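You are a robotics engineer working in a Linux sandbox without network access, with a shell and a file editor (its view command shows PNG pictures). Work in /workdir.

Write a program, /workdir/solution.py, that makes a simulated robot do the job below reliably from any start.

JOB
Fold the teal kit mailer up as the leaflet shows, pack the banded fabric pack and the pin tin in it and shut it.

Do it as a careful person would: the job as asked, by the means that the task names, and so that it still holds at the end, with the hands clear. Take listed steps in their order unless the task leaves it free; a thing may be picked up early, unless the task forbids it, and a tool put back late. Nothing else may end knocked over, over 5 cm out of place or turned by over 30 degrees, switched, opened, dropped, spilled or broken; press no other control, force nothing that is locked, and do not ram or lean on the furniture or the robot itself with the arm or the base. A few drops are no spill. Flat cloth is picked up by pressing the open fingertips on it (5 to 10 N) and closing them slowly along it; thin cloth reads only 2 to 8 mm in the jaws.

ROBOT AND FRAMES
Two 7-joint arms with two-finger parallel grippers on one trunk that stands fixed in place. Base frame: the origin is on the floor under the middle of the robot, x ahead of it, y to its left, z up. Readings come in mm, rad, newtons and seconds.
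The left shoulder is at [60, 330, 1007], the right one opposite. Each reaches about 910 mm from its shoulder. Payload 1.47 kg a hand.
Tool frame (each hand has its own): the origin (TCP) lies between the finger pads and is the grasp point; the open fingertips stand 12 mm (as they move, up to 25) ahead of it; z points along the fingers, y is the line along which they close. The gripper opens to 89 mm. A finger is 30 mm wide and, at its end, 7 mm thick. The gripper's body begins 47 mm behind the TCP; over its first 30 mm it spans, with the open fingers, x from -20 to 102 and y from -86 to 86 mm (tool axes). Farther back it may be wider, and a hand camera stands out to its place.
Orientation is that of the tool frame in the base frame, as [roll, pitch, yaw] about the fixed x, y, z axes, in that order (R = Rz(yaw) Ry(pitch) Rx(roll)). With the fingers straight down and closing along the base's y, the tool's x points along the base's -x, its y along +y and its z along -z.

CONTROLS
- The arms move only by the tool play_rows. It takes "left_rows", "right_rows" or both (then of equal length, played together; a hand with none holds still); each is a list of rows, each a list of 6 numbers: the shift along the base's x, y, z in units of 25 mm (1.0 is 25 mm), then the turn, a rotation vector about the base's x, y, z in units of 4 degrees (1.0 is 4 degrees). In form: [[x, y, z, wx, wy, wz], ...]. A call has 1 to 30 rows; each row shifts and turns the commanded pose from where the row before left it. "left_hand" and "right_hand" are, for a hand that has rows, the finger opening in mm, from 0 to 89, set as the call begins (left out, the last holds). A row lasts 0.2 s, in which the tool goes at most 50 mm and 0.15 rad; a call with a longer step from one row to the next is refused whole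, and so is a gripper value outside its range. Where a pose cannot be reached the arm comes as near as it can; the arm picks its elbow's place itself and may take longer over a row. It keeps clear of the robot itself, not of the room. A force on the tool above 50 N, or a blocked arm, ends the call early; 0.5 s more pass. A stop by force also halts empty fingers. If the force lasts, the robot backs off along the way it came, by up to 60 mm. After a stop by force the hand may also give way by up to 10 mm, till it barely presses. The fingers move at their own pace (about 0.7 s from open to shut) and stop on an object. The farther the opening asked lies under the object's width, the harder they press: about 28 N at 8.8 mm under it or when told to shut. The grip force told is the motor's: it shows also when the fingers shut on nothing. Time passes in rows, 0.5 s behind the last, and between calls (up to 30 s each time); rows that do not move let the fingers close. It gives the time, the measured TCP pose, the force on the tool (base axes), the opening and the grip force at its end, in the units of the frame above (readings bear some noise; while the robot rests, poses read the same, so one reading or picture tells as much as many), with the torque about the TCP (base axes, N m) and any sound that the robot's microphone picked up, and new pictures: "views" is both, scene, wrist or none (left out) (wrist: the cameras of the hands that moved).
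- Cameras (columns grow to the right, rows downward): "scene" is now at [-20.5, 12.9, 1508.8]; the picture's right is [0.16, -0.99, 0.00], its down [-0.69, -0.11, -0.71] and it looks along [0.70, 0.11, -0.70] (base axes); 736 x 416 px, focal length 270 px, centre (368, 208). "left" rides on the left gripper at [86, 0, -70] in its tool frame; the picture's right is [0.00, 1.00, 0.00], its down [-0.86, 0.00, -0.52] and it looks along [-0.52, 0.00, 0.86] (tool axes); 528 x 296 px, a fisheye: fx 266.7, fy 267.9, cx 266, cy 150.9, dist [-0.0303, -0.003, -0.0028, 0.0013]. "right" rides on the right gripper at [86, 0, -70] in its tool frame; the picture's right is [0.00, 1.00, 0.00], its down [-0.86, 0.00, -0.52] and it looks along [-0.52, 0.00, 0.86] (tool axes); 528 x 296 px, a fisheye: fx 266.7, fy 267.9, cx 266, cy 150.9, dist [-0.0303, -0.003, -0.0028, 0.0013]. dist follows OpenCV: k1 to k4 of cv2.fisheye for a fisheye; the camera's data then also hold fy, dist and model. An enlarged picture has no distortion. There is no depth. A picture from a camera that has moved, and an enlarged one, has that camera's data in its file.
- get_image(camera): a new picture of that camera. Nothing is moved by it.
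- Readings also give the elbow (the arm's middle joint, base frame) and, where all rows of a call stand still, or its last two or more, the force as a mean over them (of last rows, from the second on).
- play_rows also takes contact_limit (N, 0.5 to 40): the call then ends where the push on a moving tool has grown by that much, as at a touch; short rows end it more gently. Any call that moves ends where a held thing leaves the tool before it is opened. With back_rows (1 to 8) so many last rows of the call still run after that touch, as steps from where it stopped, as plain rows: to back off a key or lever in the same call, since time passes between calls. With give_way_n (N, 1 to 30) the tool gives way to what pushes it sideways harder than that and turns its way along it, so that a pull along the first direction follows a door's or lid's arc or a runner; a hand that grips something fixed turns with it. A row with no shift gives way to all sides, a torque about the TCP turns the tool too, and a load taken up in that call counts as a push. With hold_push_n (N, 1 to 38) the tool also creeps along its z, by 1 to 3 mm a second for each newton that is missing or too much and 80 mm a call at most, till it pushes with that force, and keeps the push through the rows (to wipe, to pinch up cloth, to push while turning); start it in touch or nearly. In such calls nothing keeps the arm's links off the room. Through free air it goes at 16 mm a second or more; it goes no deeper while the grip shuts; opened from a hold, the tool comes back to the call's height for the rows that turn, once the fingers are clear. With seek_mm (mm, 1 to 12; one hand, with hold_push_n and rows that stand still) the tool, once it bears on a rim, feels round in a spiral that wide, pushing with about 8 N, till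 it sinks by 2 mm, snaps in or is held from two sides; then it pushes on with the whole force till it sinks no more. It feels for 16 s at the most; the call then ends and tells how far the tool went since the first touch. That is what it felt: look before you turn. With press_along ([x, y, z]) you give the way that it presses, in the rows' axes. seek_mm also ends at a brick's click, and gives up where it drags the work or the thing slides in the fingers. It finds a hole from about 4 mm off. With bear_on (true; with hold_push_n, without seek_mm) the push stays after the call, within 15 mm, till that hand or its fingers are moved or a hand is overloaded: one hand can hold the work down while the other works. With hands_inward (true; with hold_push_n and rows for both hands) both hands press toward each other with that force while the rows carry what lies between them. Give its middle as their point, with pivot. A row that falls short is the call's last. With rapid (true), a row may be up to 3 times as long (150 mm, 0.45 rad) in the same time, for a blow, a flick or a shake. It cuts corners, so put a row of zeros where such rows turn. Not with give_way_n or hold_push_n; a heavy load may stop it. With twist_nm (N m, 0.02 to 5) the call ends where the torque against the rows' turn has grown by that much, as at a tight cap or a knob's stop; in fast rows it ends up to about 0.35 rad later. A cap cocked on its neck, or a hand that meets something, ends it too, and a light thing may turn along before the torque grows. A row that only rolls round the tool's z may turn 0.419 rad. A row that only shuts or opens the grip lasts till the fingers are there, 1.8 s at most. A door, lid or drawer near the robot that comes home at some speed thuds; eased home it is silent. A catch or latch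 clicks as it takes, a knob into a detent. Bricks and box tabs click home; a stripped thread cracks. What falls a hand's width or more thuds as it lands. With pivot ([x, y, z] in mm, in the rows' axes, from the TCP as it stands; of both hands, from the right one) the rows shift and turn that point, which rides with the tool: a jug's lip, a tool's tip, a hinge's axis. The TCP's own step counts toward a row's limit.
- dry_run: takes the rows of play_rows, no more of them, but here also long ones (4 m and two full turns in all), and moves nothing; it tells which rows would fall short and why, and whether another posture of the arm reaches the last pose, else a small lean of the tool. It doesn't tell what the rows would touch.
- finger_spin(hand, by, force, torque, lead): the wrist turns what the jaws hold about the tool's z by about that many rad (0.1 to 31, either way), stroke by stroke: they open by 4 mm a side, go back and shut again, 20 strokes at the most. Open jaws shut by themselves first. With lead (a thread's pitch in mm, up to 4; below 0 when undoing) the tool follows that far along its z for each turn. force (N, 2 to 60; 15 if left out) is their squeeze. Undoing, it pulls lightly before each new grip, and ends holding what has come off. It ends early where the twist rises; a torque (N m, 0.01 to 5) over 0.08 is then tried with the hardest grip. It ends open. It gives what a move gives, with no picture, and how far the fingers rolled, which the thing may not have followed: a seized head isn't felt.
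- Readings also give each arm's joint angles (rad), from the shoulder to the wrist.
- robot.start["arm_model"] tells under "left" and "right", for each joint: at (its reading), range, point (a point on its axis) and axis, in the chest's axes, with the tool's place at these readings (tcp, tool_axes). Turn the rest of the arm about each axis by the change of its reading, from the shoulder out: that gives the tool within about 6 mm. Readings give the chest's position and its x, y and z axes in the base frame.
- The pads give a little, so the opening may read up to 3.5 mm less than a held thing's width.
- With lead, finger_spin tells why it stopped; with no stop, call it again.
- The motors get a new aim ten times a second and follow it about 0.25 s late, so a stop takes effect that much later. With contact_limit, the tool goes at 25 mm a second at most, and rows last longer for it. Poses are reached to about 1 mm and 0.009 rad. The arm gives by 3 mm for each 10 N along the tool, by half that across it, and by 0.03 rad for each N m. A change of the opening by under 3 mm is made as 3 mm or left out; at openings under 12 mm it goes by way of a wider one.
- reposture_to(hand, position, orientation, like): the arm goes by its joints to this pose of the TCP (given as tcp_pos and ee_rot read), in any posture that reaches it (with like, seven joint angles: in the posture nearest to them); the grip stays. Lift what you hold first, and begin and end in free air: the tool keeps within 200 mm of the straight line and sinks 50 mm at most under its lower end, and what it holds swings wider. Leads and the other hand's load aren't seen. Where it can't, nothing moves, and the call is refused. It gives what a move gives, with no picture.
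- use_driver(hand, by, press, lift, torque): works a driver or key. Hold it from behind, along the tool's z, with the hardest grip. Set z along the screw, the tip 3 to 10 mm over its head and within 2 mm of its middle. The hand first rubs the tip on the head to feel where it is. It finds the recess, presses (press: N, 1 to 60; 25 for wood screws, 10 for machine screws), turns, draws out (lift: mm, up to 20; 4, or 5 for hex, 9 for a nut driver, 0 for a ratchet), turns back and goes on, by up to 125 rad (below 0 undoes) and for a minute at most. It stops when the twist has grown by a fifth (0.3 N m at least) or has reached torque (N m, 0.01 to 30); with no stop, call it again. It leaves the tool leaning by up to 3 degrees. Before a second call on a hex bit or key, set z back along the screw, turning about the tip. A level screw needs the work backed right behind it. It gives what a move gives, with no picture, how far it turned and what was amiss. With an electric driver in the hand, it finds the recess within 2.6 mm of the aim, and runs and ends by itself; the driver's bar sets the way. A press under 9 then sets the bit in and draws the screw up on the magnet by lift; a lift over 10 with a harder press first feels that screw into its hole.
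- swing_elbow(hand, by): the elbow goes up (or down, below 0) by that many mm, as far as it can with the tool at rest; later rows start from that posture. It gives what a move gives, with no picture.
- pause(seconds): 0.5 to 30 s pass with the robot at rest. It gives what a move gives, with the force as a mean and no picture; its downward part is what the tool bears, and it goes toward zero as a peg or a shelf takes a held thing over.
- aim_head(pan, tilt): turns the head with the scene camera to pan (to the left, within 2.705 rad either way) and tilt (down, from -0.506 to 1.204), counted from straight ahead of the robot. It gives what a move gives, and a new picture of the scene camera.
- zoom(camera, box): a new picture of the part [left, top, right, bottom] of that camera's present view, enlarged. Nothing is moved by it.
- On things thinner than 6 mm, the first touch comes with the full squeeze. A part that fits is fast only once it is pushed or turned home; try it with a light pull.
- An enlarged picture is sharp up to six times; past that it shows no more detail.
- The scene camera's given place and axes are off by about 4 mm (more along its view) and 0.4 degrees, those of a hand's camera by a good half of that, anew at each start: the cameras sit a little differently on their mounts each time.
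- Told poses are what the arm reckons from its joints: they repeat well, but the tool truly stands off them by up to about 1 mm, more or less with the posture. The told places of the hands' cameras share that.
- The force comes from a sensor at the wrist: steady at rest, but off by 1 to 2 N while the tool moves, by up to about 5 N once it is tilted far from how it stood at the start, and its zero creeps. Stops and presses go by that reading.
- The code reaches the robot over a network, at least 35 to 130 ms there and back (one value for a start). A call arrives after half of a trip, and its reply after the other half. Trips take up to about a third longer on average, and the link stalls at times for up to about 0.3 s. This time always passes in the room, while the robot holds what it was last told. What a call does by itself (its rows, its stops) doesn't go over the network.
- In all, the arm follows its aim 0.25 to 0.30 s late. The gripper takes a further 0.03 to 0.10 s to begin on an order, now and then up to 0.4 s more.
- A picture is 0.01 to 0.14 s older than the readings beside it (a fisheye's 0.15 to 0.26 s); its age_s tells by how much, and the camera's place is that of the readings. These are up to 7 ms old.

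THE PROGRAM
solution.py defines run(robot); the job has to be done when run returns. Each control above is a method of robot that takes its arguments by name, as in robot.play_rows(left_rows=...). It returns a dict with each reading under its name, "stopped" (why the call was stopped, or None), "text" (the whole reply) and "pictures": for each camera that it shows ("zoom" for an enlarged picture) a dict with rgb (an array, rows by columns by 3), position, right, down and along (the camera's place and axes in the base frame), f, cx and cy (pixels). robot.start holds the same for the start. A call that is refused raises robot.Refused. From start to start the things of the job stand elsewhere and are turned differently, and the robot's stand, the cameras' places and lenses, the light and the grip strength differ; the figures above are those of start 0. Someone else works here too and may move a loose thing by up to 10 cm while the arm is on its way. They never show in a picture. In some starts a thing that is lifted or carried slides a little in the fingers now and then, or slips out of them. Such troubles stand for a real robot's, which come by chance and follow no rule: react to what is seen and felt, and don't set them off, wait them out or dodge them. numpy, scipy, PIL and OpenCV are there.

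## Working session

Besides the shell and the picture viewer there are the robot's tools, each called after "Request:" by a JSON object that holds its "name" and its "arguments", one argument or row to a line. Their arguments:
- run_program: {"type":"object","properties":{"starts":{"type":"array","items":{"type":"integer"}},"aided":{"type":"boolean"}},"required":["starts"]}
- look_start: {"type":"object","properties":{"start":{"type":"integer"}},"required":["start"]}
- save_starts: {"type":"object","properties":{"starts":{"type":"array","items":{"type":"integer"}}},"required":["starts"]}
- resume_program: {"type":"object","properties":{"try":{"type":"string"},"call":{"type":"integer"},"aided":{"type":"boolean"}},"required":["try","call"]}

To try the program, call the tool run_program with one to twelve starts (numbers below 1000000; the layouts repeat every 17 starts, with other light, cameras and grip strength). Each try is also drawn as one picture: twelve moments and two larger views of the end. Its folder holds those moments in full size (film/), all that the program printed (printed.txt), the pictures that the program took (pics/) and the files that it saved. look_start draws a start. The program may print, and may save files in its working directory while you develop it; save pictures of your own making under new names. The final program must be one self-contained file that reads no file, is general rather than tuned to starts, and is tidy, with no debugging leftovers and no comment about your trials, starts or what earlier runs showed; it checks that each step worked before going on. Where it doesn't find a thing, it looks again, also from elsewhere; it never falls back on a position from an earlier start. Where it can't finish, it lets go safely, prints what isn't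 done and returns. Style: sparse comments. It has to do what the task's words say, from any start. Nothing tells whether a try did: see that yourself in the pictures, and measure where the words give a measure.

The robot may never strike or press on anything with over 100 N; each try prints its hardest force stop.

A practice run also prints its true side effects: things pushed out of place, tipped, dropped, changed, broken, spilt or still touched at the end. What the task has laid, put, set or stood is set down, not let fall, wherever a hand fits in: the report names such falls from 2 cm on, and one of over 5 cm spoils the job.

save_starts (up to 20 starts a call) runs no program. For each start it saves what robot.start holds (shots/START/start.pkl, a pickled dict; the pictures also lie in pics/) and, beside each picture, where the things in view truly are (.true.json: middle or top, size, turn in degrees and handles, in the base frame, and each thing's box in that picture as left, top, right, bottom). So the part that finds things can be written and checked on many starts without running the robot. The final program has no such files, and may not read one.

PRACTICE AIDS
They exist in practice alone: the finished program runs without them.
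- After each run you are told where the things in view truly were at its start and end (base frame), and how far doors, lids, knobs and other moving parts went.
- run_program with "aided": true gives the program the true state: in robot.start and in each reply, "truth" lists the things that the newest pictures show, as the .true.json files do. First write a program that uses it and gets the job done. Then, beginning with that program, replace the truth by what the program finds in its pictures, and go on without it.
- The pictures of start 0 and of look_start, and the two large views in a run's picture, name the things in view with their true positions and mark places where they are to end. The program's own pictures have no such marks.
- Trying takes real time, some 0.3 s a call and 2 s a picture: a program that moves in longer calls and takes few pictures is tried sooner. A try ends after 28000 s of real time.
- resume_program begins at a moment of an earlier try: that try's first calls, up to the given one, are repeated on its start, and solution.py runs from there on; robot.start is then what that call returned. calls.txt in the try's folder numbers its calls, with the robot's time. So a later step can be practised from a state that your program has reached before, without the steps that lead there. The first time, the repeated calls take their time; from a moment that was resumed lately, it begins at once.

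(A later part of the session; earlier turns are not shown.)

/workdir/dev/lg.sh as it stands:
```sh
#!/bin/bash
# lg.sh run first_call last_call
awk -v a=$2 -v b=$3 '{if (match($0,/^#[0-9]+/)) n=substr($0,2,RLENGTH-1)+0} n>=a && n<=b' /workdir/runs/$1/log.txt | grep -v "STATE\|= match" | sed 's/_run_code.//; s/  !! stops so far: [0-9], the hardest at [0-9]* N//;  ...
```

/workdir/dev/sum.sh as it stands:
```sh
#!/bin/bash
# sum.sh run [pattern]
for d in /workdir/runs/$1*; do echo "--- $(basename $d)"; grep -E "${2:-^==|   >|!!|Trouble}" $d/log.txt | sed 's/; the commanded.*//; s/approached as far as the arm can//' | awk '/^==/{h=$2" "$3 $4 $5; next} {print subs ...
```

Request:
{"name": "run_program", "arguments": {
  "starts": [2,7,14,3],
  "aided": true
}}

```text
start 2: the program ran to its end; ended at 955 s after 466 calls; force stops 0; side effects: none; picture: runs/052_start2/film.png
truly, at the start (base frame, mm): teal kit mailer middle [534.0, -6.0, 741.0], turned -121.0 degrees; banded fabric pack middle [571.0, 269.0, 749.0], turned -20.0 degrees; teal kit mailer inside top [538.0, -8.0, 743.0], turned -121.0 degrees; pin tin middle [629.0, -307.0, 749.0], turned -73.0 degrees; teal kit mailer left front ear middle [516.0, 133.0, 741.0], turned to -0.0 degrees (shut 90.0, open 0.0); teal kit mailer right inner wall middle [437.0, -168.0, 741.0], turned to 0.0 degrees (shut 90.0, open 0.0); teal kit mailer right wall top middle [455.0, -139.0, 741.0], turned to 0.0 degrees (shut 90.0, open 0.0); teal kit mailer front wall middle [459.0, 39.0, 741.0], turned to 0.0 degrees (shut 90.0, open 0.0); teal kit mailer right outer wall middle [472.0, -109.0, 741.0], turned to -0.0 degrees (shut 90.0, open 0.0); teal kit mailer right back ear middle [552.0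, -145.0, 741.0], turned to 0.0 degrees (shut 90.0, open 0.0); teal kit mailer left outer wall middle [596.0, 97.0, 741.0], turned to -0.0 degrees (shut 90.0, open 0.0); teal kit mailer left wall top middle [614.0, 127.0, 741.0], turned to 0.0 degrees (shut 90.0, open 0.0); teal kit mailer right front ear middle [403.0, -56.0, 741.0], turned to -0.0 degrees (shut 90.0, open 0.0); teal kit mailer left inner wall middle [631.0, 156.0, 741.0], turned to 0.0 degrees (shut 90.0, open 0.0); teal kit mailer right lid wing middle [633.0, -182.0, 741.0], turned to 0.0 degrees (shut 90.0, open 0.0); teal kit mailer back wall middle [610.0, -51.0, 741.0], turned to -0.0 degrees (shut 90.0, open 0.0)
truly, at the end (base frame, mm): teal kit mailer middle [482.0, 2.0, 741.0], turned -91.0 degrees; banded fabric pack middle [486.0, 33.0, 752.0], turned 179.0 degrees; teal kit mailer inside top [486.0, 2.0, 743.0], turned -91.0 degrees; pin tin middle [484.0, -35.0, 752.0], turned -1.0 degrees; teal kit mailer left wall top middle [483.0, 87.0, 805.0], turned to 90.2 degrees (shut 90.0, open 0.0); teal kit mailer right wall top middle [481.0, -83.0, 804.0], turned to 93.0 degrees (shut 90.0, open 0.0); teal kit mailer left front ear middle [451.0, 87.0, 772.0], turned to 89.5 degrees (shut 90.0, open 0.0); teal kit mailer left outer wall middle [483.0, 90.0, 773.0], turned to 89.6 degrees (shut 90.0, open 0.0); teal kit mailer right front ear middle [449.0, -83.0, 772.0], turned to 89.5 degrees (shut 90.0, open 0.0); teal kit mailer right outer wall middle [481.0, -87.0, 773.0], turned to 89.6 degrees (shut 90.0, open 0.0); teal kit mailer left inner wall middle [483.0, 83.0, 774.0], turned to 89.1 degrees (shut 90.0, open 0.0); teal kit mailer left lid wing middle [483.0, 76.0, 781.0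], turned to 98.0 degrees (shut 90.0, open 0.0); teal kit mailer right inner wall middle [481.0, -80.0, 773.0], turned to 86.3 degrees (shut 90.0, open 0.0); teal kit mailer right lid wing middle [481.0, -72.0, 781.0], turned to 98.1 degrees (shut 90.0, open 0.0); teal kit mailer left back ear middle [514.0, 87.0, 771.0], turned to 89.5 degrees (shut 90.0, open 0.0); teal kit mailer right back ear middle [511.0, -84.0, 771.0], turned to 89.5 degrees (shut 90.0, open 0.0)
truly, parts that move: teal kit mailer left front ear turns from 90 (shut) to 0 (open) degrees: -0 at the start, -7.8 to 160.3 on the way, 89.5 at the end; teal kit mailer right inner wall turns from 90 (shut) to 0 (open) degrees: 0 at the start, 0 to 108.8 on the way, 86.3 at the end; teal kit mailer right wall top turns from 90 (shut) to 0 (open) degrees: 0 at the start, -0.6 to 99.6 on the way, 93 at the end; teal kit mailer front wall turns from 90 (shut) to 0 (open) degrees: 0 at the start, 0 to 138.6 on the way, 89.2 at the end; teal kit mailer right outer wall turns from 90 (shut) to 0 (open) degrees: -0 at the start, -0.2 to 90.4 on the way, 89.6 at the end; teal kit mailer right back ear turns from 90 (shut) to 0 (open) degrees: 0 at the start, -40.9 to 160 on the way, 89.5 at the end; teal kit mailer left outer wall turns from 90 (shut) to 0 (open) degrees: -0 at the start, -0 to 90.4 on the way, 89.6 at the end; teal kit mailer left wall top turns from 90 (shut) to 0 (open) degrees: 0 at the start, 0 to 98.4 on the way, 90.2 at the end
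Trouble: stopped in row 5 (right hand): the held thing left the tool; the commanded pose is now the measured one
The mailer is folded, packed and shut.

start 7: the program ran to its end; ended at 959 s after 479 calls; force stops 0; side effects: none; picture: runs/052_start7/film.png
truly, at the start (base frame, mm): teal kit mailer middle [516.0, 34.0, 741.0], turned -117.0 degrees; banded fabric pack middle [550.0, 393.0, 749.0], turned -160.0 degrees; teal kit mailer inside top [520.0, 33.0, 743.0], turned -117.0 degrees; pin tin middle [610.0, -235.0, 749.0], turned -65.0 degrees; teal kit mailer left front ear middle [488.0, 171.0, 741.0], turned to -0.0 degrees (shut 90.0, open 0.0); teal kit mailer left outer wall middle [570.0, 142.0, 741.0], turned to -0.0 degrees (shut 90.0, open 0.0); teal kit mailer left wall top middle [586.0, 173.0, 741.0], turned to 0.0 degrees (shut 90.0, open 0.0); teal kit mailer left inner wall middle [601.0, 203.0, 741.0], turned to 0.0 degrees (shut 90.0, open 0.0); teal kit mailer front wall middle [438.0, 74.0, 741.0], turned to 0.0 degrees (shut 90.0, open 0.0); teal kit mailer left back ear middle [643.0, 94.0, 741.0], turned to 0.0 degrees (shut 90.0, open 0.0); teal kit mailer right front ear middle [390.0, -25.0, 741.0], turned to -0.0 degrees (shut 90.0, open 0.0); teal kit mailer back wall middle [595.0, -5.0, 741.0], turned to -0.0 degrees (shut 90.0, open 0.0); teal kit mailer right outer wall middle [462.0, -73.0, 741.0], turned to -0.0 degrees (shut 90.0, open 0.0); teal kit mailer left lid wing middle [717.0, 45.0, 741.0], turned to 0.0 degrees (shut 90.0, open 0.0); teal kit mailer right wall top middle [447.0, -104.0, 741.0], turned to 0.0 degrees (shut 90.0, open 0.0)
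truly, at the end (base frame, mm): teal kit mailer middle [487.0, -1.0, 741.0], turned -90.0 degrees; banded fabric pack middle [491.0, 30.0, 752.0], turned -180.0 degrees; teal kit mailer inside top [491.0, -1.0, 743.0], turned -90.0 degrees; pin tin middle [487.0, -37.0, 752.0], turned 0.0 degrees; teal kit mailer right wall top middle [487.0, -86.0, 804.0], turned to 93.0 degrees (shut 90.0, open 0.0); teal kit mailer left wall top middle [486.0, 85.0, 804.0], turned to 92.2 degrees (shut 90.0, open 0.0); teal kit mailer right front ear middle [455.0, -86.0, 772.0], turned to 89.5 degrees (shut 90.0, open 0.0); teal kit mailer left front ear middle [454.0, 85.0, 772.0], turned to 89.5 degrees (shut 90.0, open 0.0); teal kit mailer right outer wall middle [487.0, -89.0, 773.0], turned to 89.6 degrees (shut 90.0, open 0.0); teal kit mailer left outer wall middle [486.0, 88.0, 773.0], turned to 89.6 degrees (shut 90.0, open 0.0); teal kit mailer right inner wall middle [487.0, -82.0, 773.0], turned to 86.3 degrees (shut 90.0, open 0.0); teal kit mailer left inner wall middle [486.0, 81.0, 773.0], turned to 87.1 degrees (shut 90.0, open 0.0); teal kit mailer right lid wing middle [487.0, -74.0, 780.0], turned to 97.7 degrees (shut 90.0, open 0.0); teal kit mailer left lid wing middle [487.0, 73.0, 780.0], turned to 98.4 degrees (shut 90.0, open 0.0); teal kit mailer right back ear middle [518.0, -86.0, 771.0], turned to 89.5 degrees (shut 90.0, open 0.0); teal kit mailer left back ear middle [517.0, 85.0, 771.0], turned to 89.5 degrees (shut 90.0, open 0.0)
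truly, parts that move: teal kit mailer left front ear turns from 90 (shut) to 0 (open) degrees: -0 at the start, -6.1 to 158.3 on the way, 89.5 at the end; teal kit mailer left outer wall turns from 90 (shut) to 0 (open) degrees: -0 at the start, -0 to 90.4 on the way, 89.6 at the end; teal kit mailer left wall top turns from 90 (shut) to 0 (open) degrees: 0 at the start, 0 to 98.8 on the way, 92.2 at the end; teal kit mailer left inner wall turns from 90 (shut) to 0 (open) degrees: 0 at the start, 0 to 107.3 on the way, 87.1 at the end; teal kit mailer front wall turns from 90 (shut) to 0 (open) degrees: 0 at the start, 0 to 137.8 on the way, 89.2 at the end; teal kit mailer left back ear turns from 90 (shut) to 0 (open) degrees: 0 at the start, -40.6 to 161.2 on the way, 89.5 at the end; teal kit mailer right front ear turns from 90 (shut) to 0 (open) degrees: -0 at the start, -6.1 to 159.4 on the way, 89.5 at the end; teal kit mailer back wall turns from 90 (shut) to 0 (open) degrees: -0 at the start, -0.2 to 150.8 on the way, 91.1 at the end
Trouble: the pin tin is not in the fingers
Trouble: stopped in row 5 (right hand): the held thing left the tool; the commanded pose is now the measured one
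The mailer is folded, packed and shut.

start 14: the program ran to its end; ended at 1034 s after 484 calls; force stops 0; side effects: none; picture: runs/052_start14/film.png
truly, at the start (base frame, mm): teal kit mailer middle [645.0, 36.0, 741.0], turned 138.0 degrees; banded fabric pack middle [549.0, 347.0, 749.0], turned 62.0 degrees; teal kit mailer inside top [642.0, 33.0, 743.0], turned 138.0 degrees; pin tin middle [623.0, -282.0, 749.0], turned -79.0 degrees; teal kit mailer right inner wall middle [505.0, 163.0, 741.0], turned to 0.0 degrees (shut 90.0, open 0.0); teal kit mailer right wall top middle [530.0, 140.0, 741.0], turned to 0.0 degrees (shut 90.0, open 0.0); teal kit mailer right outer wall middle [556.0, 116.0, 741.0], turned to -0.0 degrees (shut 90.0, open 0.0); teal kit mailer right back ear middle [505.0, 46.0, 741.0], turned to 0.0 degrees (shut 90.0, open 0.0); teal kit mailer right front ear middle [622.0, 174.0, 741.0], turned to -0.0 degrees (shut 90.0, open 0.0); teal kit mailer right lid wing middle [453.0, -26.0, 741.0], turned to 0.0 degrees (shut 90.0, open 0.0); teal kit mailer back wall middle [585.0, -29.0, 741.0], turned to -0.0 degrees (shut 90.0, open 0.0); teal kit mailer front wall middle [704.0, 101.0, 741.0], turned to 0.0 degrees (shut 90.0, open 0.0)
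truly, at the end (base frame, mm): teal kit mailer middle [483.0, -1.0, 741.0], turned -91.0 degrees; banded fabric pack middle [488.0, 30.0, 752.0], turned 0.0 degrees; teal kit mailer inside top [487.0, -1.0, 743.0], turned -91.0 degrees; pin tin middle [481.0, -36.0, 752.0], turned -2.0 degrees; teal kit mailer right wall top middle [481.0, -86.0, 804.0], turned to 92.9 degrees (shut 90.0, open 0.0); teal kit mailer left wall top middle [485.0, 85.0, 805.0], turned to 89.2 degrees (shut 90.0, open 0.0); teal kit mailer right front ear middle [449.0, -85.0, 772.0], turned to 89.5 degrees (shut 90.0, open 0.0); teal kit mailer left front ear middle [454.0, 85.0, 772.0], turned to 89.5 degrees (shut 90.0, open 0.0); teal kit mailer right outer wall middle [481.0, -89.0, 773.0], turned to 89.6 degrees (shut 90.0, open 0.0); teal kit mailer left outer wall middle [486.0, 88.0, 773.0], turned to 89.6 degrees (shut 90.0, open 0.0); teal kit mailer right inner wall middle [481.0, -82.0, 773.0], turned to 86.4 degrees (shut 90.0, open 0.0); teal kit mailer right lid wing middle [482.0, -74.0, 781.0], turned to 97.9 degrees (shut 90.0, open 0.0); teal kit mailer left inner wall middle [485.0, 81.0, 774.0], turned to 90.1 degrees (shut 90.0, open 0.0); teal kit mailer left lid wing middle [485.0, 73.0, 781.0], turned to 97.9 degrees (shut 90.0, open 0.0); teal kit mailer right back ear middle [512.0, -86.0, 771.0], turned to 89.5 degrees (shut 90.0, open 0.0); teal kit mailer left back ear middle [516.0, 84.0, 771.0], turned to 89.5 degrees (shut 90.0, open 0.0)
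truly, parts that move: teal kit mailer right inner wall turns from 90 (shut) to 0 (open) degrees: 0 at the start, 0 to 110.2 on the way, 86.4 at the end; teal kit mailer right wall top turns from 90 (shut) to 0 (open) degrees: 0 at the start, -0.6 to 99.6 on the way, 92.9 at the end; teal kit mailer right outer wall turns from 90 (shut) to 0 (open) degrees: -0 at the start, -0.1 to 90.4 on the way, 89.6 at the end; teal kit mailer right back ear turns from 90 (shut) to 0 (open) degrees: 0 at the start, -41.5 to 159.3 on the way, 89.5 at the end; teal kit mailer right front ear turns from 90 (shut) to 0 (open) degrees: -0 at the start, -7.3 to 157.8 on the way, 89.5 at the end; teal kit mailer right lid wing turns from 90 (shut) to 0 (open) degrees: 0 at the start, 0 to 164.7 on the way, 97.9 at the end; teal kit mailer back wall turns from 90 (shut) to 0 (open) degrees: -0 at the start, -0.2 to 151.2 on the way, 91 at the end; teal kit mailer front wall turns from 90 (shut) to 0 (open) degrees: 0 at the start, 0 to 138.4 on the way, 89.3 at the end
The mailer is folded, packed and shut.

start 3: the program ran to its end; ended at 1037 s after 512 calls; force stops 1, the hardest at 50 N; side effects: none; picture: runs/052_start3/film.png
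truly, at the start (base frame, mm): teal kit mailer middle [577.0, 17.0, 741.0], turned -139.0 degrees; banded fabric pack middle [586.0, 312.0, 749.0], turned -56.0 degrees; teal kit mailer inside top [579.0, 14.0, 743.0], turned -139.0 degrees; pin tin middle [617.0, -327.0, 749.0], turned -86.0 degrees; teal kit mailer front wall middle [520.0, 83.0, 741.0], turned to 0.0 degrees (shut 90.0, open 0.0); teal kit mailer right front ear middle [437.0, 11.0, 741.0], turned to -0.0 degrees (shut 90.0, open 0.0); teal kit mailer left front ear middle [604.0, 154.0, 741.0], turned to -0.0 degrees (shut 90.0, open 0.0); teal kit mailer right inner wall middle [433.0, -106.0, 741.0], turned to 0.0 degrees (shut 90.0, open 0.0); teal kit mailer right wall top middle [459.0, -84.0, 741.0], turned to 0.0 degrees (shut 90.0, open 0.0); teal kit mailer right back ear middle [550.0, -121.0, 741.0], turned to 0.0 degrees (shut 90.0, open 0.0); teal kit mailer right outer wall middle [486.0, -61.0, 741.0], turned to -0.0 degrees (shut 90.0, open 0.0); teal kit mailer left outer wall middle [668.0, 95.0, 741.0], turned to -0.0 degrees (shut 90.0, open 0.0); teal kit mailer right lid wing middle [614.0, -181.0, 741.0], turned to 0.0 degrees (shut 90.0, open 0.0); teal kit mailer left wall top middle [694.0, 118.0, 741.0], turned to 0.0 degrees (shut 90.0, open 0.0); teal kit mailer left inner wall middle [720.0, 140.0, 741.0], turned to 0.0 degrees (shut 90.0, open 0.0); teal kit mailer back wall middle [634.0, -50.0, 741.0], turned to -0.0 degrees (shut 90.0, open 0.0)
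truly, at the end (base frame, mm): teal kit mailer middle [490.0, 126.0, 741.0], turned -102.0 degrees; banded fabric pack middle [493.0, 147.0, 752.0], turned 171.0 degrees; teal kit mailer inside top [494.0, 126.0, 743.0], turned -102.0 degrees; pin tin middle [476.0, 79.0, 752.0], turned -10.0 degrees; teal kit mailer left wall top middle [507.0, 210.0, 804.0], turned to 90.9 degrees (shut 90.0, open 0.0); teal kit mailer left front ear middle [475.0, 216.0, 772.0], turned to 89.5 degrees (shut 90.0, open 0.0); teal kit mailer left outer wall middle [507.0, 213.0, 773.0], turned to 89.6 degrees (shut 90.0, open 0.0); teal kit mailer left inner wall middle [506.0, 206.0, 773.0], turned to 88.4 degrees (shut 90.0, open 0.0); teal kit mailer left back ear middle [537.0, 204.0, 771.0], turned to 89.5 degrees (shut 90.0, open 0.0); teal kit mailer front wall middle [434.0, 138.0, 773.0], turned to 89.3 degrees (shut 90.0, open 0.0); teal kit mailer lid middle [490.0, 126.0, 802.0], turned to 91.5 degrees (shut 90.0, open 0.0); teal kit mailer tuck flap middle [437.0, 137.0, 772.0], turned to 88.1 degrees (shut 90.0, open 0.0); teal kit mailer back wall middle [544.0, 115.0, 773.0], turned to 90.9 degrees (shut 90.0, open 0.0); teal kit mailer right wall top middle [473.0, 43.0, 804.0], turned to 92.3 degrees (shut 90.0, open 0.0); teal kit mailer right lid wing middle [476.0, 53.0, 779.0], turned to 95.6 degrees (shut 90.0, open 0.0); teal kit mailer right front ear middle [441.0, 49.0, 772.0], turned to 89.5 degrees (shut 90.0, open 0.0)
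truly, parts that move: teal kit mailer front wall turns from 90 (shut) to 0 (open) degrees: 0 at the start, 0 to 138 on the way, 89.3 at the end; teal kit mailer right front ear turns from 90 (shut) to 0 (open) degrees: -0 at the start, -6.5 to 162.3 on the way, 89.5 at the end; teal kit mailer left front ear turns from 90 (shut) to 0 (open) degrees: -0 at the start, -6.5 to 158.3 on the way, 89.5 at the end; teal kit mailer right inner wall turns from 90 (shut) to 0 (open) degrees: 0 at the start, 0 to 106.5 on the way, 87.1 at the end; teal kit mailer right wall top turns from 90 (shut) to 0 (open) degrees: 0 at the start, -0.6 to 99.3 on the way, 92.3 at the end; teal kit mailer right back ear turns from 90 (shut) to 0 (open) degrees: 0 at the start, -39.6 to 155.7 on the way, 89.5 at the end; teal kit mailer right outer wall turns from 90 (shut) to 0 (open) degrees: -0 at the start, -0 to 90.4 on the way, 89.6 at the end; teal kit mailer left outer wall turns from 90 (shut) to 0 (open) degrees: -0 at the start, -0 to 90.4 on the way, 89.6 at the end
Trouble: the lid does not stay shut
Trouble: the front wall is not in the fingers
Trouble: the front wall is not in the fingers
Trouble: the front wall is not in the fingers
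Not done: shut the lid
```

```bash
cd /workdir/dev; ./sum.sh 052_start3 | tail -40 | cut -c1-230; echo; grep -h -B6 -A3 "Trouble: stopped" ../runs/052_start2/log.txt ../runs/052_start7/log.txt | grep -v "STATE\|= match" | cut -c1-200
```

```text
   #475 t972 leave.park l p[400. 360. 980.] F[ 1. -0.  0.] w86.1   !! stops so far: 1, the hardest at 50 N
   #476 t975 leave.grip r p[420.  83. 798.] F[-1.  0.  3.] w61.5   !! stops so far: 1, the hardest at 50 N
   #477 t976 let_go.leave r p[414.  60. 842.] F[0. 0. 0.] w59.2   !! stops so far: 1, the hardest at 50 N
   #478 t977 let_go.leave r p[413.   0. 911.] F[ 0.  0. -0.] w58.8   !! stops so far: 1, the hardest at 50 N
   #479 t980 let_go.leave r p[ 399. -361.  981.] F[-0.  0.  0.] w58.8   !! stops so far: 1, the hardest at 50 N
   #480 t982 leave.park r p[ 400. -360.  980.] F[-0.  0.  0.] w58.8   !! stops so far: 1, the hardest at 50 N | dq [ 1.1  0.6 -0.7  0.1 -0.7 -0.4 -1.1] from [ 399. -361.  981.]
      > #481 box [495.3 113.3] -11.4 err [1.3 0.3] 0.6 est  | bac=89 fro=89 lbear=90 lfear=90 linn=88 lout=90 ltop=91 lwin=99 lid=91 rtop=93 rwin=96 tuc=88
   #482 t985 hold_front.park r p[ 400. -360.  980.] F[-0.  0.  0.] w58.8   !! stops so far: 1, the hardest at 50 N | dq [-1.1 -0.6  0.8 -0.1  0.7  0.4  0.9] from [ 400. -360.  980.]
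      > #483 box [495.3 113.8] -11.4 err [1.3 0.8] 0.6 est fro=86 | bac=89 fro=89 lbear=90 lfear=90 linn=88 lout=90 ltop=91 lwin=99 lid=91 rtop=93 rwin=96 tuc=88
   #484 t989 fetch.hold_front r p[420.  62. 837.] F[-0. -0. -0.] w39.7   !! stops so far: 1, the hardest at 50 N
   #485 t991 fetch.hold_front r p[429.  82. 794.] F[-2.  0. 12.] w45.6   !! stops so far: 1, the hardest at 50 N
   #486 t997 pinch.grip r p[429.  82. 794.] F[-3. -0. 13.] w44.3   !! stops so far: 1, the hardest at 50 N
   Trouble: the front wall is not in the fingers
   #487 t998 leave.grip l p[400. 360. 980.] F[ 0. -0.  0.] w88.8   !! stops so far: 1, the hardest at 50 N
   #488 t999 let_go.leave l p[ 400.  360. 1040.] F[ 1. -0.  0.] w88.8   !! stops so far: 1, the hardest at 50 N
   #489 t1000 let_go.leave l p[ 400.  419. 1040.] F[ 1. -0.  0.] w88.8   !! stops so far: 1, the hardest at 50 N
   #490 t1001 let_go.leave l p[400. 360. 980.] F[ 1. -0.  1.] w88.8   !! stops so far: 1, the hardest at 50 N
   #491 t1002 leave.park l p[400. 360. 980.] F[ 1. -0.  1.] w88.8   !! stops so far: 1, the hardest at 50 N
   #492 t1006 leave.grip r p[428.  83. 798.] F[-1.  0.  3.] w64.0   !! stops so far: 1, the hardest at 50 N
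   #493 t1007 let_go.leave r p[420.  59. 841.] F[ 0. -0.  0.] w60.9   !! stops so far: 1, the hardest at 50 N
   #494 t1008 let_go.leave r p[420.  -0. 909.] F[0. 0. 0.] w60.9   !! stops so far: 1, the hardest at 50 N
   #495 t1010 let_go.leave r p[ 400. -360.  980.] F[0. 0. 0.] w60.9   !! stops so far: 1, the hardest at 50 N
   #496 t1012 leave.park r p[ 400. -360.  980.] F[-0. -0. -0.] w60.9   !! stops so far: 1, the hardest at 50 N | dq [ 1.1  0.6 -0.7  0.1 -0.7 -0.4 -1.1] from [ 400. -360.  980.]
      > #497 box [491.8 120.2] -11.8 err [-0.2  1.2] 0.2 est  | bac=91 fro=89 lbear=90 lfear=90 linn=88 lout=90 ltop=91 lwin=99 lid=92 rtop=92 rwin=96 tuc=88
   #498 t1016 hold_front.park r p[ 400. -360.  980.] F[ 0.  0. -0.] w60.9   !! stops so far: 1, the hardest at 50 N | dq [-1.1 -0.6  0.7 -0.1  0.7  0.4  0.9] from [ 400. -360.  980.]
      > #499 box [491.3 119.8] -12.1 err [-0.7  0.8] -0.1 est fro=88 | bac=91 fro=89 lbear=90 lfear=90 linn=88 lout=90 ltop=91 lwin=99 lid=92 rtop=92 rwin=96 tuc=88
   #500 t1020 fetch.hold_front r p[419.  70. 838.] F[ 0.  0. -0.] w39.7   !! stops so far: 1, the hardest at 50 N
   #501 t1021 fetch.hold_front r p[427.  90. 795.] F[-0.  1. 12.] w45.1   !! stops so far: 1, the hardest at 50 N
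   #502 t1023 pinch.grip r p[426.  90. 795.] F[-3.  1. 13.] w41.6   !! stops so far: 1, the hardest at 50 N
   Trouble: the front wall is not in the fingers
   #503 t1024 leave.grip l p[400. 359. 980.] F[ 1. -0.  0.] w88.8   !! stops so far: 1, the hardest at 50 N
   #504 t1025 let_go.leave l p[ 400.  359. 1040.] F[ 1. -0.  0.] w88.8   !! stops so far: 1, the hardest at 50 N
   #505 t1026 let_go.leave l p[ 400.  420. 1040.] F[ 1. -0.  0.] w88.8   !! stops so far: 1, the hardest at 50 N
   #506 t1027 let_go.leave l p[400. 359. 980.] F[ 0. -0.  0.] w88.8   !! stops so far: 1, the hardest at 50 N
   #507 t1028 leave.park l p[400. 360. 980.] F[1. 0. 1.] w88.8   !! stops so far: 1, the hardest at 50 N
   #508 t1030 leave.grip r p[426.  90. 798.] F[-2. -0.  3.] w60.9   !! stops so far: 1, the hardest at 50 N
   #509 t1031 let_go.leave r p[418.  67. 842.] F[-0.  0.  0.] w58.4   !! stops so far: 1, the hardest at 50 N
   #510 t1033 let_go.leave r p[418.   6. 911.] F[-0.  0. -0.] w57.5   !! stops so far: 1, the hardest at 50 N
   #511 t1035 let_go.leave r p[ 400. -360.  981.] F[ 0.  0. -0.] w57.5   !! stops so far: 1, the hardest at 50 N
   #512 t1037 leave.park r p[ 400. -360.  980.] F[ 0.  0. -0.] w57.5   !! stops so far: 1, the hardest at 50 N | dq [ 1.1  0.6 -0.7  0.1 -0.7 -0.4 -1.1] from [ 400. -360.  981.]

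#342 t723 pick.grip r p[ 473. -467.  770.] F[-0.  0.  0.] w42.2 
   > #343 box [476.5  -0.8] -0.7 err [-1.5  0.2] 0.3 est  | lbear=90 lfear=90 linn=89 lout=90 ltop=91 rbear=90 rfear=90 rinn=86 rout=90 rtop=93
#344 t725 _run_code.pack r p[ 473. -467.  795.] F[-0.  0. -0.] w42.2 
#345 t726 _run_code.pack r p[ 465. -338.  795.] F[-0.  0. -0.] w35.3   !! stopped in row 5 (right hand): the held thing left the tool; the commanded pose is now the measured one
Trouble: stopped in row 5 (right hand): the held thing left the tool; the commanded pose is now the measured one
#346 t728 leave.grip l p[400. 360. 980.] F[-1. -0.  0.] w75.2 
#347 t729 let_go.leave l p[ 400.  360. 1040.] F[-1. -0.  0.] w75.2 
#348 t730 let_go.leave l p[ 400.  420. 1041.] F[-1.  0.  0.] w75.2 
--
#355 t731 pick.grip r p[ 476. -468.  770.] F[0. 0. 0.] w42.2 
   > #356 box [481.5  -2. ] 0.0 err [-1.5  0. ] 0.0 est  | lbear=90 lfear=90 linn=87 lout=90 ltop=92 rbear=90 rfear=90 rinn=86 rout=90 rtop=93
#357 t732 _run_code.pack r p[ 476. -466.  794.] F[-0.  0. -1.] w42.2 
#358 t734 _run_code.pack r p[ 472. -339.  794.] F[-0. -0. -0.] w33.8   !! stopped in row 5 (right hand): the held thing left the tool; the commanded pose is now the measured one
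Trouble: stopped in row 5 (right hand): the held thing left the tool; the commanded pose is now the measured one
#359 t735 leave.grip l p[401. 360. 980.] F[-1.  0.  0.] w75.2 
#360 t736 let_go.leave l p[ 400.  359. 1040.] F[-0.  0.  0.] w75.2 
#361 t737 let_go.leave l p[ 401.  420. 1040.] F[-0.  0.  0.] w75.2 
```

View /workdir/runs/052_start3/film.png

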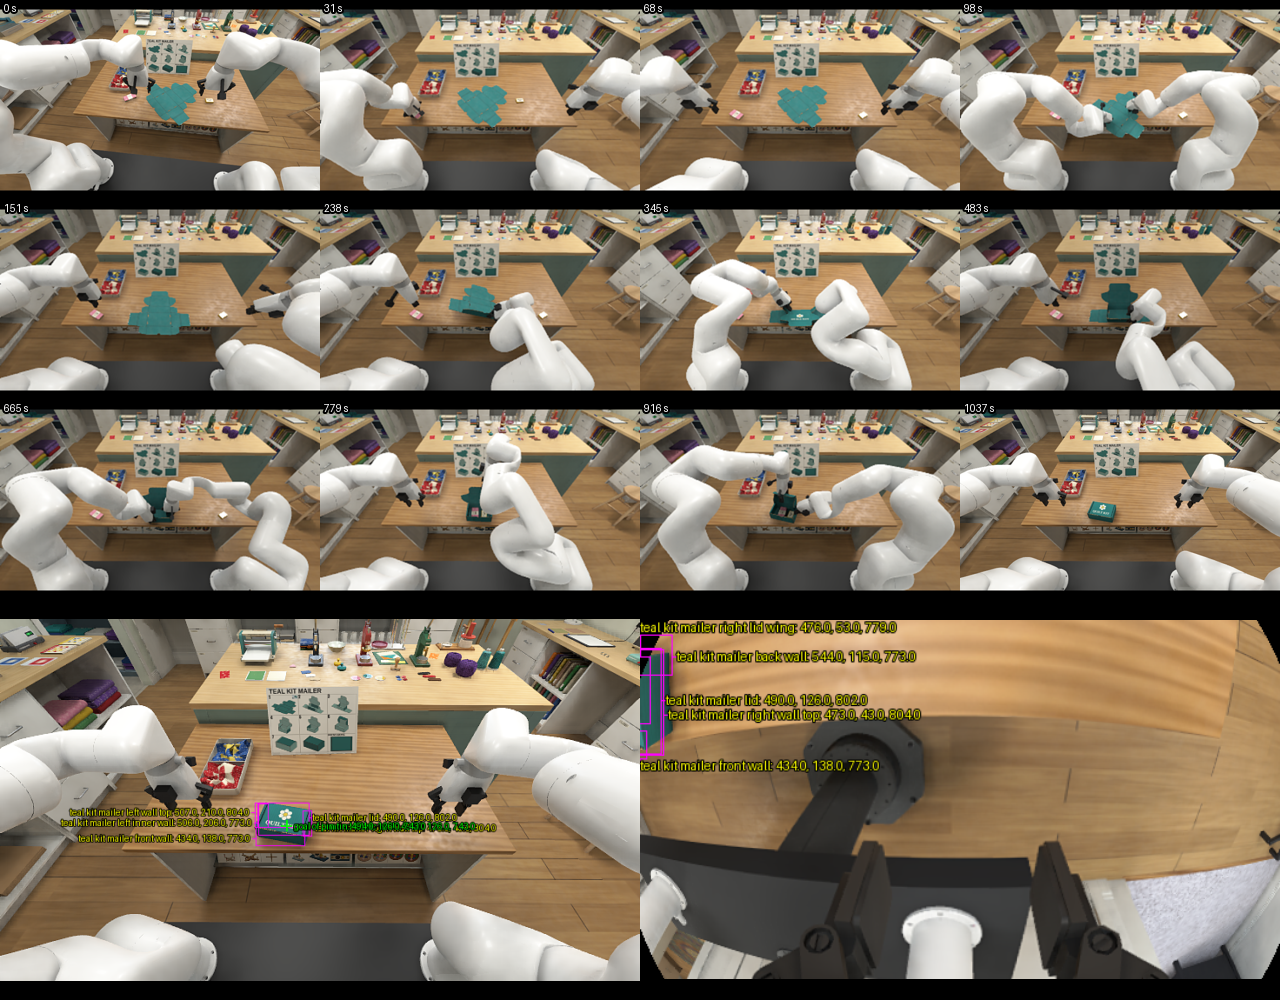

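```bash
cd /workdir/dev; grep -E "^==|   >|Trouble" ../runs/052_start3/log.txt | sed 's/[lr][bf]ear=90 //g; s/[lr]out=90 //g' | cut -c1-170 | head -90
```

```text
== #0 calibrate ()
== #9 set_aside ('left',)
   > #13 fabric pack [582. 312.] 124.6 err [-4.  0.] 0.6
   > #13 fabric pack [582. 312.] 124.6 err [-4.  0.] 0.6
   > #15 fabric pack [582. 312.] 124.6 err [-4.  0.] 0.6
== #25 set_aside ('right',)
   > #29 pin tin [ 618.4 -327.5] -85.1 err [ 1.4 -0.5] 0.9
   > #29 pin tin [ 618.4 -327.5] -85.1 err [ 1.4 -0.5] 0.9
   > #31 pin tin [ 617.9 -327.5] -85.1 err [ 0.9 -0.5] 0.9
== #41 slide_blank ()
   > #44 box [576.3  17.1] -49.2 err [-0.7  0.1] -0.2 est  | 
   > #50 box [488.4  26.5] -50.3 err [-0.6 -0.5] 0.7 est  | 
   > #56 box [467.   29.1] -36.6 err [-1.   0.1] 0.4 est  | 
   > #62 box [465.1  23. ] -26.4 err [-0.9 -0. ] 0.6 est  | 
   > #68 box [447.1  10.2] -3.9 err [-0.9 -0.8] 0.1 est  | 
   > #74 box [443.5   2.5] -0.6 err [-0.5 -0.5] 0.4 est  | 
== #74 fold_front ()
   > #77 box [443.5   2.5] -0.6 err [-0.5 -0.5] 0.4 est fro=1 | 
   > #95 box [447.5   1.2] 1.2 err [-0.5 -0.8] 0.2 est fro=81 | 
== #95 raise_back ()
   > #98 box [447.5   1.2] 1.2 err [-0.5 -0.8] 0.2 est fro=81 | 
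   > #129 box [473.   -0.7] 1.4 err [-1.  -0.7] 0.4 est bac=67 | 
== #129 crease_back ()
   > #132 box [473.   -1.2] 1.4 err [-1.  -1.2] 0.4 est bac=67 | 
   > #149 box [471.   -0.6] 2.1 err [-1.  -0.6] 0.1 est bac=90 | lbear=-21 rbear=-20
== #149 fold_ears ('right',)
   > #152 box [471.5  -0.6] 2.1 err [-0.5 -0.6] 0.1 est fro=80 | lbear=-21 rbear=-20
   > #176 box [477.   -0.1] 0.3 err [ 0.  -1.1] 0.3 est fro=81 bac=77 rbear=87 rfear=92 | lbear=-20 rbear=85 rfear=89
== #176 fold_ears ('left',)
   > #179 box [476.5  -0.1] 0.3 err [-0.5 -1.1] 0.3 est fro=82 | lbear=-20 rbear=85 rfear=89
   > #203 box [475.   -0.2] 0.5 err [-1.  -1.2] 0.5 est fro=82 bac=77 lbear=87 lfear=87 | lbear=87 lfear=86 rbear=85 rfear=88
== #203 lift_side ('left',)
   > #206 box [475.   -0.2] 0.5 err [-1.  -1.2] 0.5 est fro=82 | lbear=87 lfear=86 rbear=85 rfear=88
   > #226 box [475.    3.8] 0.5 err [-1.   2.8] 0.5 est lout=41 | lbear=87 lfear=86 lout=37 rbear=85 rfear=88
== #226 roll_side ('left',)
   > #229 box [475.    3.7] 0.4 err [-1.   2.7] 0.4 est fro=82 | lbear=87 lfear=86 lout=37 rbear=85 rfear=88
== #266 lift_side ('right',)
   > #269 box [473.7  -1.7] 1.1 err [-2.3  0.3] 1.1 est fro=88 | linn=87 ltop=92 rbear=85 rfear=88
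   > #289 box [476.    0.9] 0.3 err [-1.  -0.1] 0.3 est rout=38 | linn=87 ltop=92 rbear=85 rfear=89 rout=37
== #289 roll_side ('right',)
   > #292 box [475.8   0.9] 0.4 err [-1.2 -0.1] 0.4 est fro=88 | linn=87 ltop=92 rbear=85 rfear=89 rout=37
== #322 pack ('left',)
   > #326 fabric pack [472.6 466.4] 61.7 err [-3.4 -1.6] 0.7
   > #326 fabric pack [472.6 466.4] 61.7 err [-3.4 -1.6] 0.7
   > #328 fabric pack [472.6 466.4] 61.7 err [-3.4 -1.6] 0.7
   > #332 box [474.5   0.4] 0.3 err [-1.5  0.4] 0.3 est  | ltop=92 rinn=86 rtop=93
   > #345 box [481.5   2.1] -2.3 err [-1.5  0.1] -0.3 est  | linn=88 ltop=92 rinn=87 rtop=93
== #345 pack ('right',)
   > #349 pin tin [ 478.2 -470.4] -59.4 err [ 2.2 -1.4] 0.6
   > #349 pin tin [ 478.2 -470.4] -59.4 err [ 2.2 -1.4] 0.6
   > #351 pin tin [ 478.2 -470.4] -59.4 err [ 2.2 -1.4] 0.6
   > #355 box [481.5   2. ] -2.3 err [-1.5  0. ] -0.3 est  | linn=88 ltop=92 rinn=87 rtop=93
   > #368 box [482.   2.] -2.3 err [-1.  0.] -0.3 est  | linn=88 ltop=92 rinn=87 rtop=93
== #368 fold_wing ('left',)
   > #370 box [482.   2.] -2.3 err [-1.  0.] -0.3 est  | linn=88 ltop=92 rinn=87 rtop=93
   > #390 box [481.    1.8] -2.0 err [-1.  -0.2] 0.0 est  | linn=88 ltop=92 lwin=100 rinn=87 rtop=93
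== #390 fold_wing ('right',)
   > #392 box [481.    1.8] -1.9 err [-1.  -0.2] 0.1 est  | linn=88 ltop=92 lwin=100 rinn=87 rtop=93
   > #412 box [481.5   1.9] -1.5 err [-0.5 -0.1] 0.5 est  | linn=88 ltop=92 lwin=100 rinn=87 rtop=93 rwin=97
== #412 fold_tuck ()
   > #413 box [481.5   2. ] -1.5 err [-0.5  0. ] 0.5 est  | linn=88 ltop=92 lwin=100 rinn=87 rtop=93 rwin=97
   > #433 box [484.8 111.5] -13.8 err [-1.2  0.5] 0.2 est  | bac=91 fro=90 linn=88 ltop=92 lwin=99 rtop=93 rwin=96 tuc=54
== #433 shut_lid ()
   > #435 box [484.8 111.5] -13.8 err [-1.2  0.5] 0.2 est  | bac=91 fro=90 linn=88 ltop=92 lwin=99 rtop=93 rwin=96 tuc=54
   > #454 box [485.8 113.1] -13.1 err [-1.2  1.1] 0.9 est  | bac=91 fro=90 linn=88 ltop=92 lwin=99 lid=78 rtop=93 rwin=97 tuc=99
Trouble: the lid does not stay shut
   > #465 box [485.8 113.1] -13.1 err [-1.2  1.1] 0.9 est  | bac=91 fro=90 linn=88 ltop=92 lwin=99 lid=78 rtop=93 rwin=97 tuc=99
   > #467 box [485.8 113.1] -13.1 err [-1.2  1.1] 0.9 est fro=89 | bac=91 fro=90 linn=88 ltop=92 lwin=99 lid=78 rtop=93 rwin=97 tuc=99
Trouble: the front wall is not in the fingers
   > #481 box [495.3 113.3] -11.4 err [1.3 0.3] 0.6 est  | bac=89 fro=89 linn=88 ltop=91 lwin=99 lid=91 rtop=93 rwin=96 tuc=88
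   > #483 box [495.3 113.8] -11.4 err [1.3 0.8] 0.6 est fro=86 | bac=89 fro=89 linn=88 ltop=91 lwin=99 lid=91 rtop=93 rwin=96 tuc=88
Trouble: the front wall is not in the fingers
   > #497 box [491.8 120.2] -11.8 err [-0.2  1.2] 0.2 est  | bac=91 fro=89 linn=88 ltop=91 lwin=99 lid=92 rtop=92 rwin=96 tuc=88
   > #499 box [491.3 119.8] -12.1 err [-0.7  0.8] -0.1 est fro=88 | bac=91 fro=89 linn=88 ltop=91 lwin=99 lid=92 rtop=92 rwin=96 tuc=88
Trouble: the front wall is not in the fingers
```

```bash
cd /workdir/dev; ./lg.sh 052_start3 412 454 210; echo; ./lg.sh 052_start14 438 484 200 | grep -A50 "fold_tuck"
```

```text
#414 t866 hold_tuck.park l p[400 360 980] F[0 0 0] w55.2 
#415 t869 fold_tuck.hold_tuck l p[544 29 1011] F[1 0 1] w55.2 
#416 t870 fold_tuck.hold_tuck l p[543 12 947] F[1 0 0] w55.2 
#417 t872 pinch.grip l p[542 12 947] F[0 0 0] w2.7 
#418 t873 fold_tuck.hold_tuck l p[542 12 947] F[0 0 2] w2.7 
#419 t874 hold_rim.park r p[400 -360 979] F[0 0 0] w0.0 
#420 t876 hold_rim.hold_down r p[472 -97 832] F[0 0 0] w0.0 
#421 t879 hold_down.press r p[471 -96 825] F[-8 -3 24] w0.0 
#422 t885 fold_tuck l p[509 13 905] F[-1 0 2] w2.7 
#423 t888 fold_tuck l p[514 13 932] F[1 2 3] w2.7 
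#424 t890 leave.grip l p[514 13 931] F[1 0 0] w30.0 
#425 t891 fold_tuck.leave l p[442 38 978] F[1 0 0] w30.0 
#426 t892 fold_tuck.leave l p[442 98 979] F[1 0 0] w30.0 
#427 t893 fold_tuck.leave l p[437 126 979] F[1 0 0] w30.0 !! left hand out of reach, approached as far as the arm can: row 1 (row 1: joint 1 at its end (1 is at the shoulder); short by 5.0 mm and 0.017 rad) | s
#428 t897 leave.park l p[400 360 980] F[1 0 0] w30.0 | dq [-2.7 -1 2.3 -0.5 0.5 1.4 -0.9] from [437 126 979]
#429 t898 fold_tuck.leave r p[470 -138 843] F[0 0 0] w0.0 
#430 t900 fold_tuck.leave r p[470 -197 884] F[0 0 0] w0.0 
#431 t901 fold_tuck.leave r p[399 -361 955] F[0 0 0] w0.0 
#432 t902 leave.park r p[400 -360 980] F[0 0 0] w0.0 
 > #433 box [484.8 111.5] -13.8 err [-1.2 0.5] 0.2 est | bac=91 fro=90 linn=88 ltop=92 lwin=99 rtop=93 rwin=96 tuc=54
== #433 shut_lid ()
#434 t904 shut_lid.park l p[401 360 980] F[1 0 1] w30.0 
 > #435 box [484.8 111.5] -13.8 err [-1.2 0.5] 0.2 est | bac=91 fro=90 linn=88 ltop=92 lwin=99 rtop=93 rwin=96 tuc=54
#436 t906 hold_rim.park r p[400 -360 980] F[0 0 0] w0.0 
#437 t909 hold_rim.hold_down r p[452 17 832] F[0 0 0] w0.0 
#438 t911 hold_down.press r p[453 18 826] F[-8 -6 24] w0.0 
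#439 t914 shut_lid l p[514 105 982] F[1 0 1] w84.8 
#440 t916 shut_lid l p[514 105 912] F[1 0 1] w84.8 
#441 t918 shut_lid l p[459 119 895] F[2 -1 3] w85.3 
#442 t920 shut_lid.grip l p[459 119 894] F[2 0 1] w54.4 
#443 t924 shut_lid l p[460 118 840] F[-1 0 2] w55.2 
#444 t926 shut_lid l p[437 124 862] F[2 -1 2] w54.4 
#445 t930 shut_lid l p[437 124 839] F[9 -1 14] w57.1 
#446 t931 shut_lid.leave l p[435 125 888] F[1 0 0] w54.0 
#447 t933 shut_lid.leave l p[435 183 909] F[1 0 1] w54.0 
#448 t935 shut_lid.leave l p[399 359 979] F[1 0 0] w54.0 
#449 t937 leave.park l p[400 360 980] F[1 0 0] w54.0 
#450 t938 shut_lid.leave r p[443 -23 857] F[0 0 0] w0.0 
#451 t939 shut_lid.leave r p[443 -83 897] F[0 0 0] w0.0 
#452 t942 shut_lid.leave r p[399 -361 968] F[0 0 0] w0.0 
#453 t942 leave.park r p[400 -360 981] F[0 0 0] w0.0 
 > #454 box [485.8 113.1] -13.1 err [-1.2 1.1] 0.9 est | bac=91 fro=90 linn=88 ltop=92 lwin=99 lid=78 rtop=93 rwin=97 tuc=99
Trouble: the lid does not stay shut

== #442 fold_tuck ()
 > #443 box [477 -0.6] -1.7 err [-1 0.4] 0.3 est | linn=90 ltop=89 lwin=98 rinn=86 rtop=93 rwin=98
#444 t958 hold_tuck.park l p[401 359 980] F[0 0 0] w55.2 
#445 t961 fold_tuck.hold_tuck l p[539 26 1010] F[0 0 0] w55.2 
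#446 t963 fold_tuck.hold_tuck l p[537 9 947] F[0 0 0] w55.2 
#447 t964 pinch.grip l p[537 10 947] F[0 0 0] w2.8 
#448 t966 fold_tuck.hold_tuck l p[538 10 947] F[0 0 2] w2.8 
#449 t966 hold_rim.park r p[400 -360 980] F[0 0 0] w0.0 
#450 t969 hold_rim.hold_down r p[467 -100 832] F[0 0 0] w0.0 
#451 t971 hold_down.press r p[467 -100 825] F[-7 -3 23] w0.0 
#452 t978 fold_tuck l p[504 12 906] F[-1 2 2] w2.8 
#453 t981 fold_tuck l p[510 12 934] F[0 3 5] w2.8 
#454 t983 leave.grip l p[510 12 934] F[0 0 0] w30.0 
#455 t984 fold_tuck.leave l p[437 37 978] F[0 0 0] w30.0 
#456 t985 fold_tuck.leave l p[437 96 978] F[0 0 0] w30.0 
#457 t986 fold_tuck.leave l p[434 122 979] F[0 0 0] w30.0 !! left hand out of reach, approached as far as the arm can: row 1 (row 1: joint 1 at its end (1 is at the shoulder); short by 7.0 mm and 0.03
#458 t990 leave.park l p[400 360 980] F[0 0 0] w30.0 !! dq [-2.7 -1 2.3 -0.5 0.5 1.4 -0.9] from [434 122 979]
#459 t991 fold_tuck.leave r p[465 -141 858] F[1 0 0] w0.0 
#460 t992 fold_tuck.leave r p[464 -201 898] F[0 0 0] w0.0 
#461 t994 fold_tuck.leave r p[400 -360 970] F[0 0 0] w0.0 
#462 t995 leave.park r p[400 -361 980] F[0 0 0] w0.0 
 > #463 box [481 -1] -1.7 err [-1 0] 0.3 est | linn=90 ltop=89 lwin=98 rinn=86 rtop=93 rwin=98
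== #463 shut_lid ()
#464 t997 shut_lid.park l p[400 359 980] F[0 0 0] w30.0 
 > #465 box [481 -0.9] -1.7 err [-1 0.1] 0.3 est | linn=90 ltop=89 lwin=98 rinn=86 rtop=93 rwin=98
#466 t999 hold_rim.park r p[400 -360 980] F[0 0 0] w0.0 
#467 t1001 hold_rim.hold_down r p[470 -100 832] F[0 0 0] w0.0 
#468 t1003 hold_down.press r p[471 -99 825] F[-8 -3 24] w0.0 
#469 t1006 shut_lid l p[511 -2 981] F[0 0 0] w84.8 
#470 t1008 shut_lid l p[511 -2 912] F[0 0 0] w84.8 
#471 t1010 shut_lid l p[455 -1 895] F[1 0 2] w85.2 
#472 t1012 shut_lid.grip l p[455 0 894] F[1 1 1] w54.4 
#473 t1017 shut_lid l p[456 0 840] F[-1 0 2] w53.2 
#474 t1019 shut_lid l p[432 0 861] F[2 0 1] w52.4 
#475 t1022 shut_lid l p[424 0 829] F[0 0 1] w55.2 
#476 t1023 shut_lid.leave l p[430 1 888] F[0 0 0] w55.2 
#477 t1024 shut_lid.leave l p[430 60 910] F[0 0 0] w55.2 
#478 t1026 shut_lid.leave l p[399 360 980] F[0 0 0] w55.2 
#479 t1029 leave.park l p[400 360 980] F[0 0 0] w55.2 
#480 t1030 shut_lid.leave r p[468 -141 858] F[0 0 0] w0.0 
#481 t1031 shut_lid.leave r p[470 -201 900] F[0 0 0] w0.0 
#482 t1033 shut_lid.leave r p[399 -361 970] F[0 0 0] w0.0 
#483 t1034 leave.park r p[400 -360 980] F[0 0 0] w0.0 
 > #484 box [482 0.6] -1.4 err [-1 1.6] -0.4 est | linn=90 ltop=89 lwin=98 rinn=86 rtop=93 rwin=98
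The mailer is folded, packed and shut.
```

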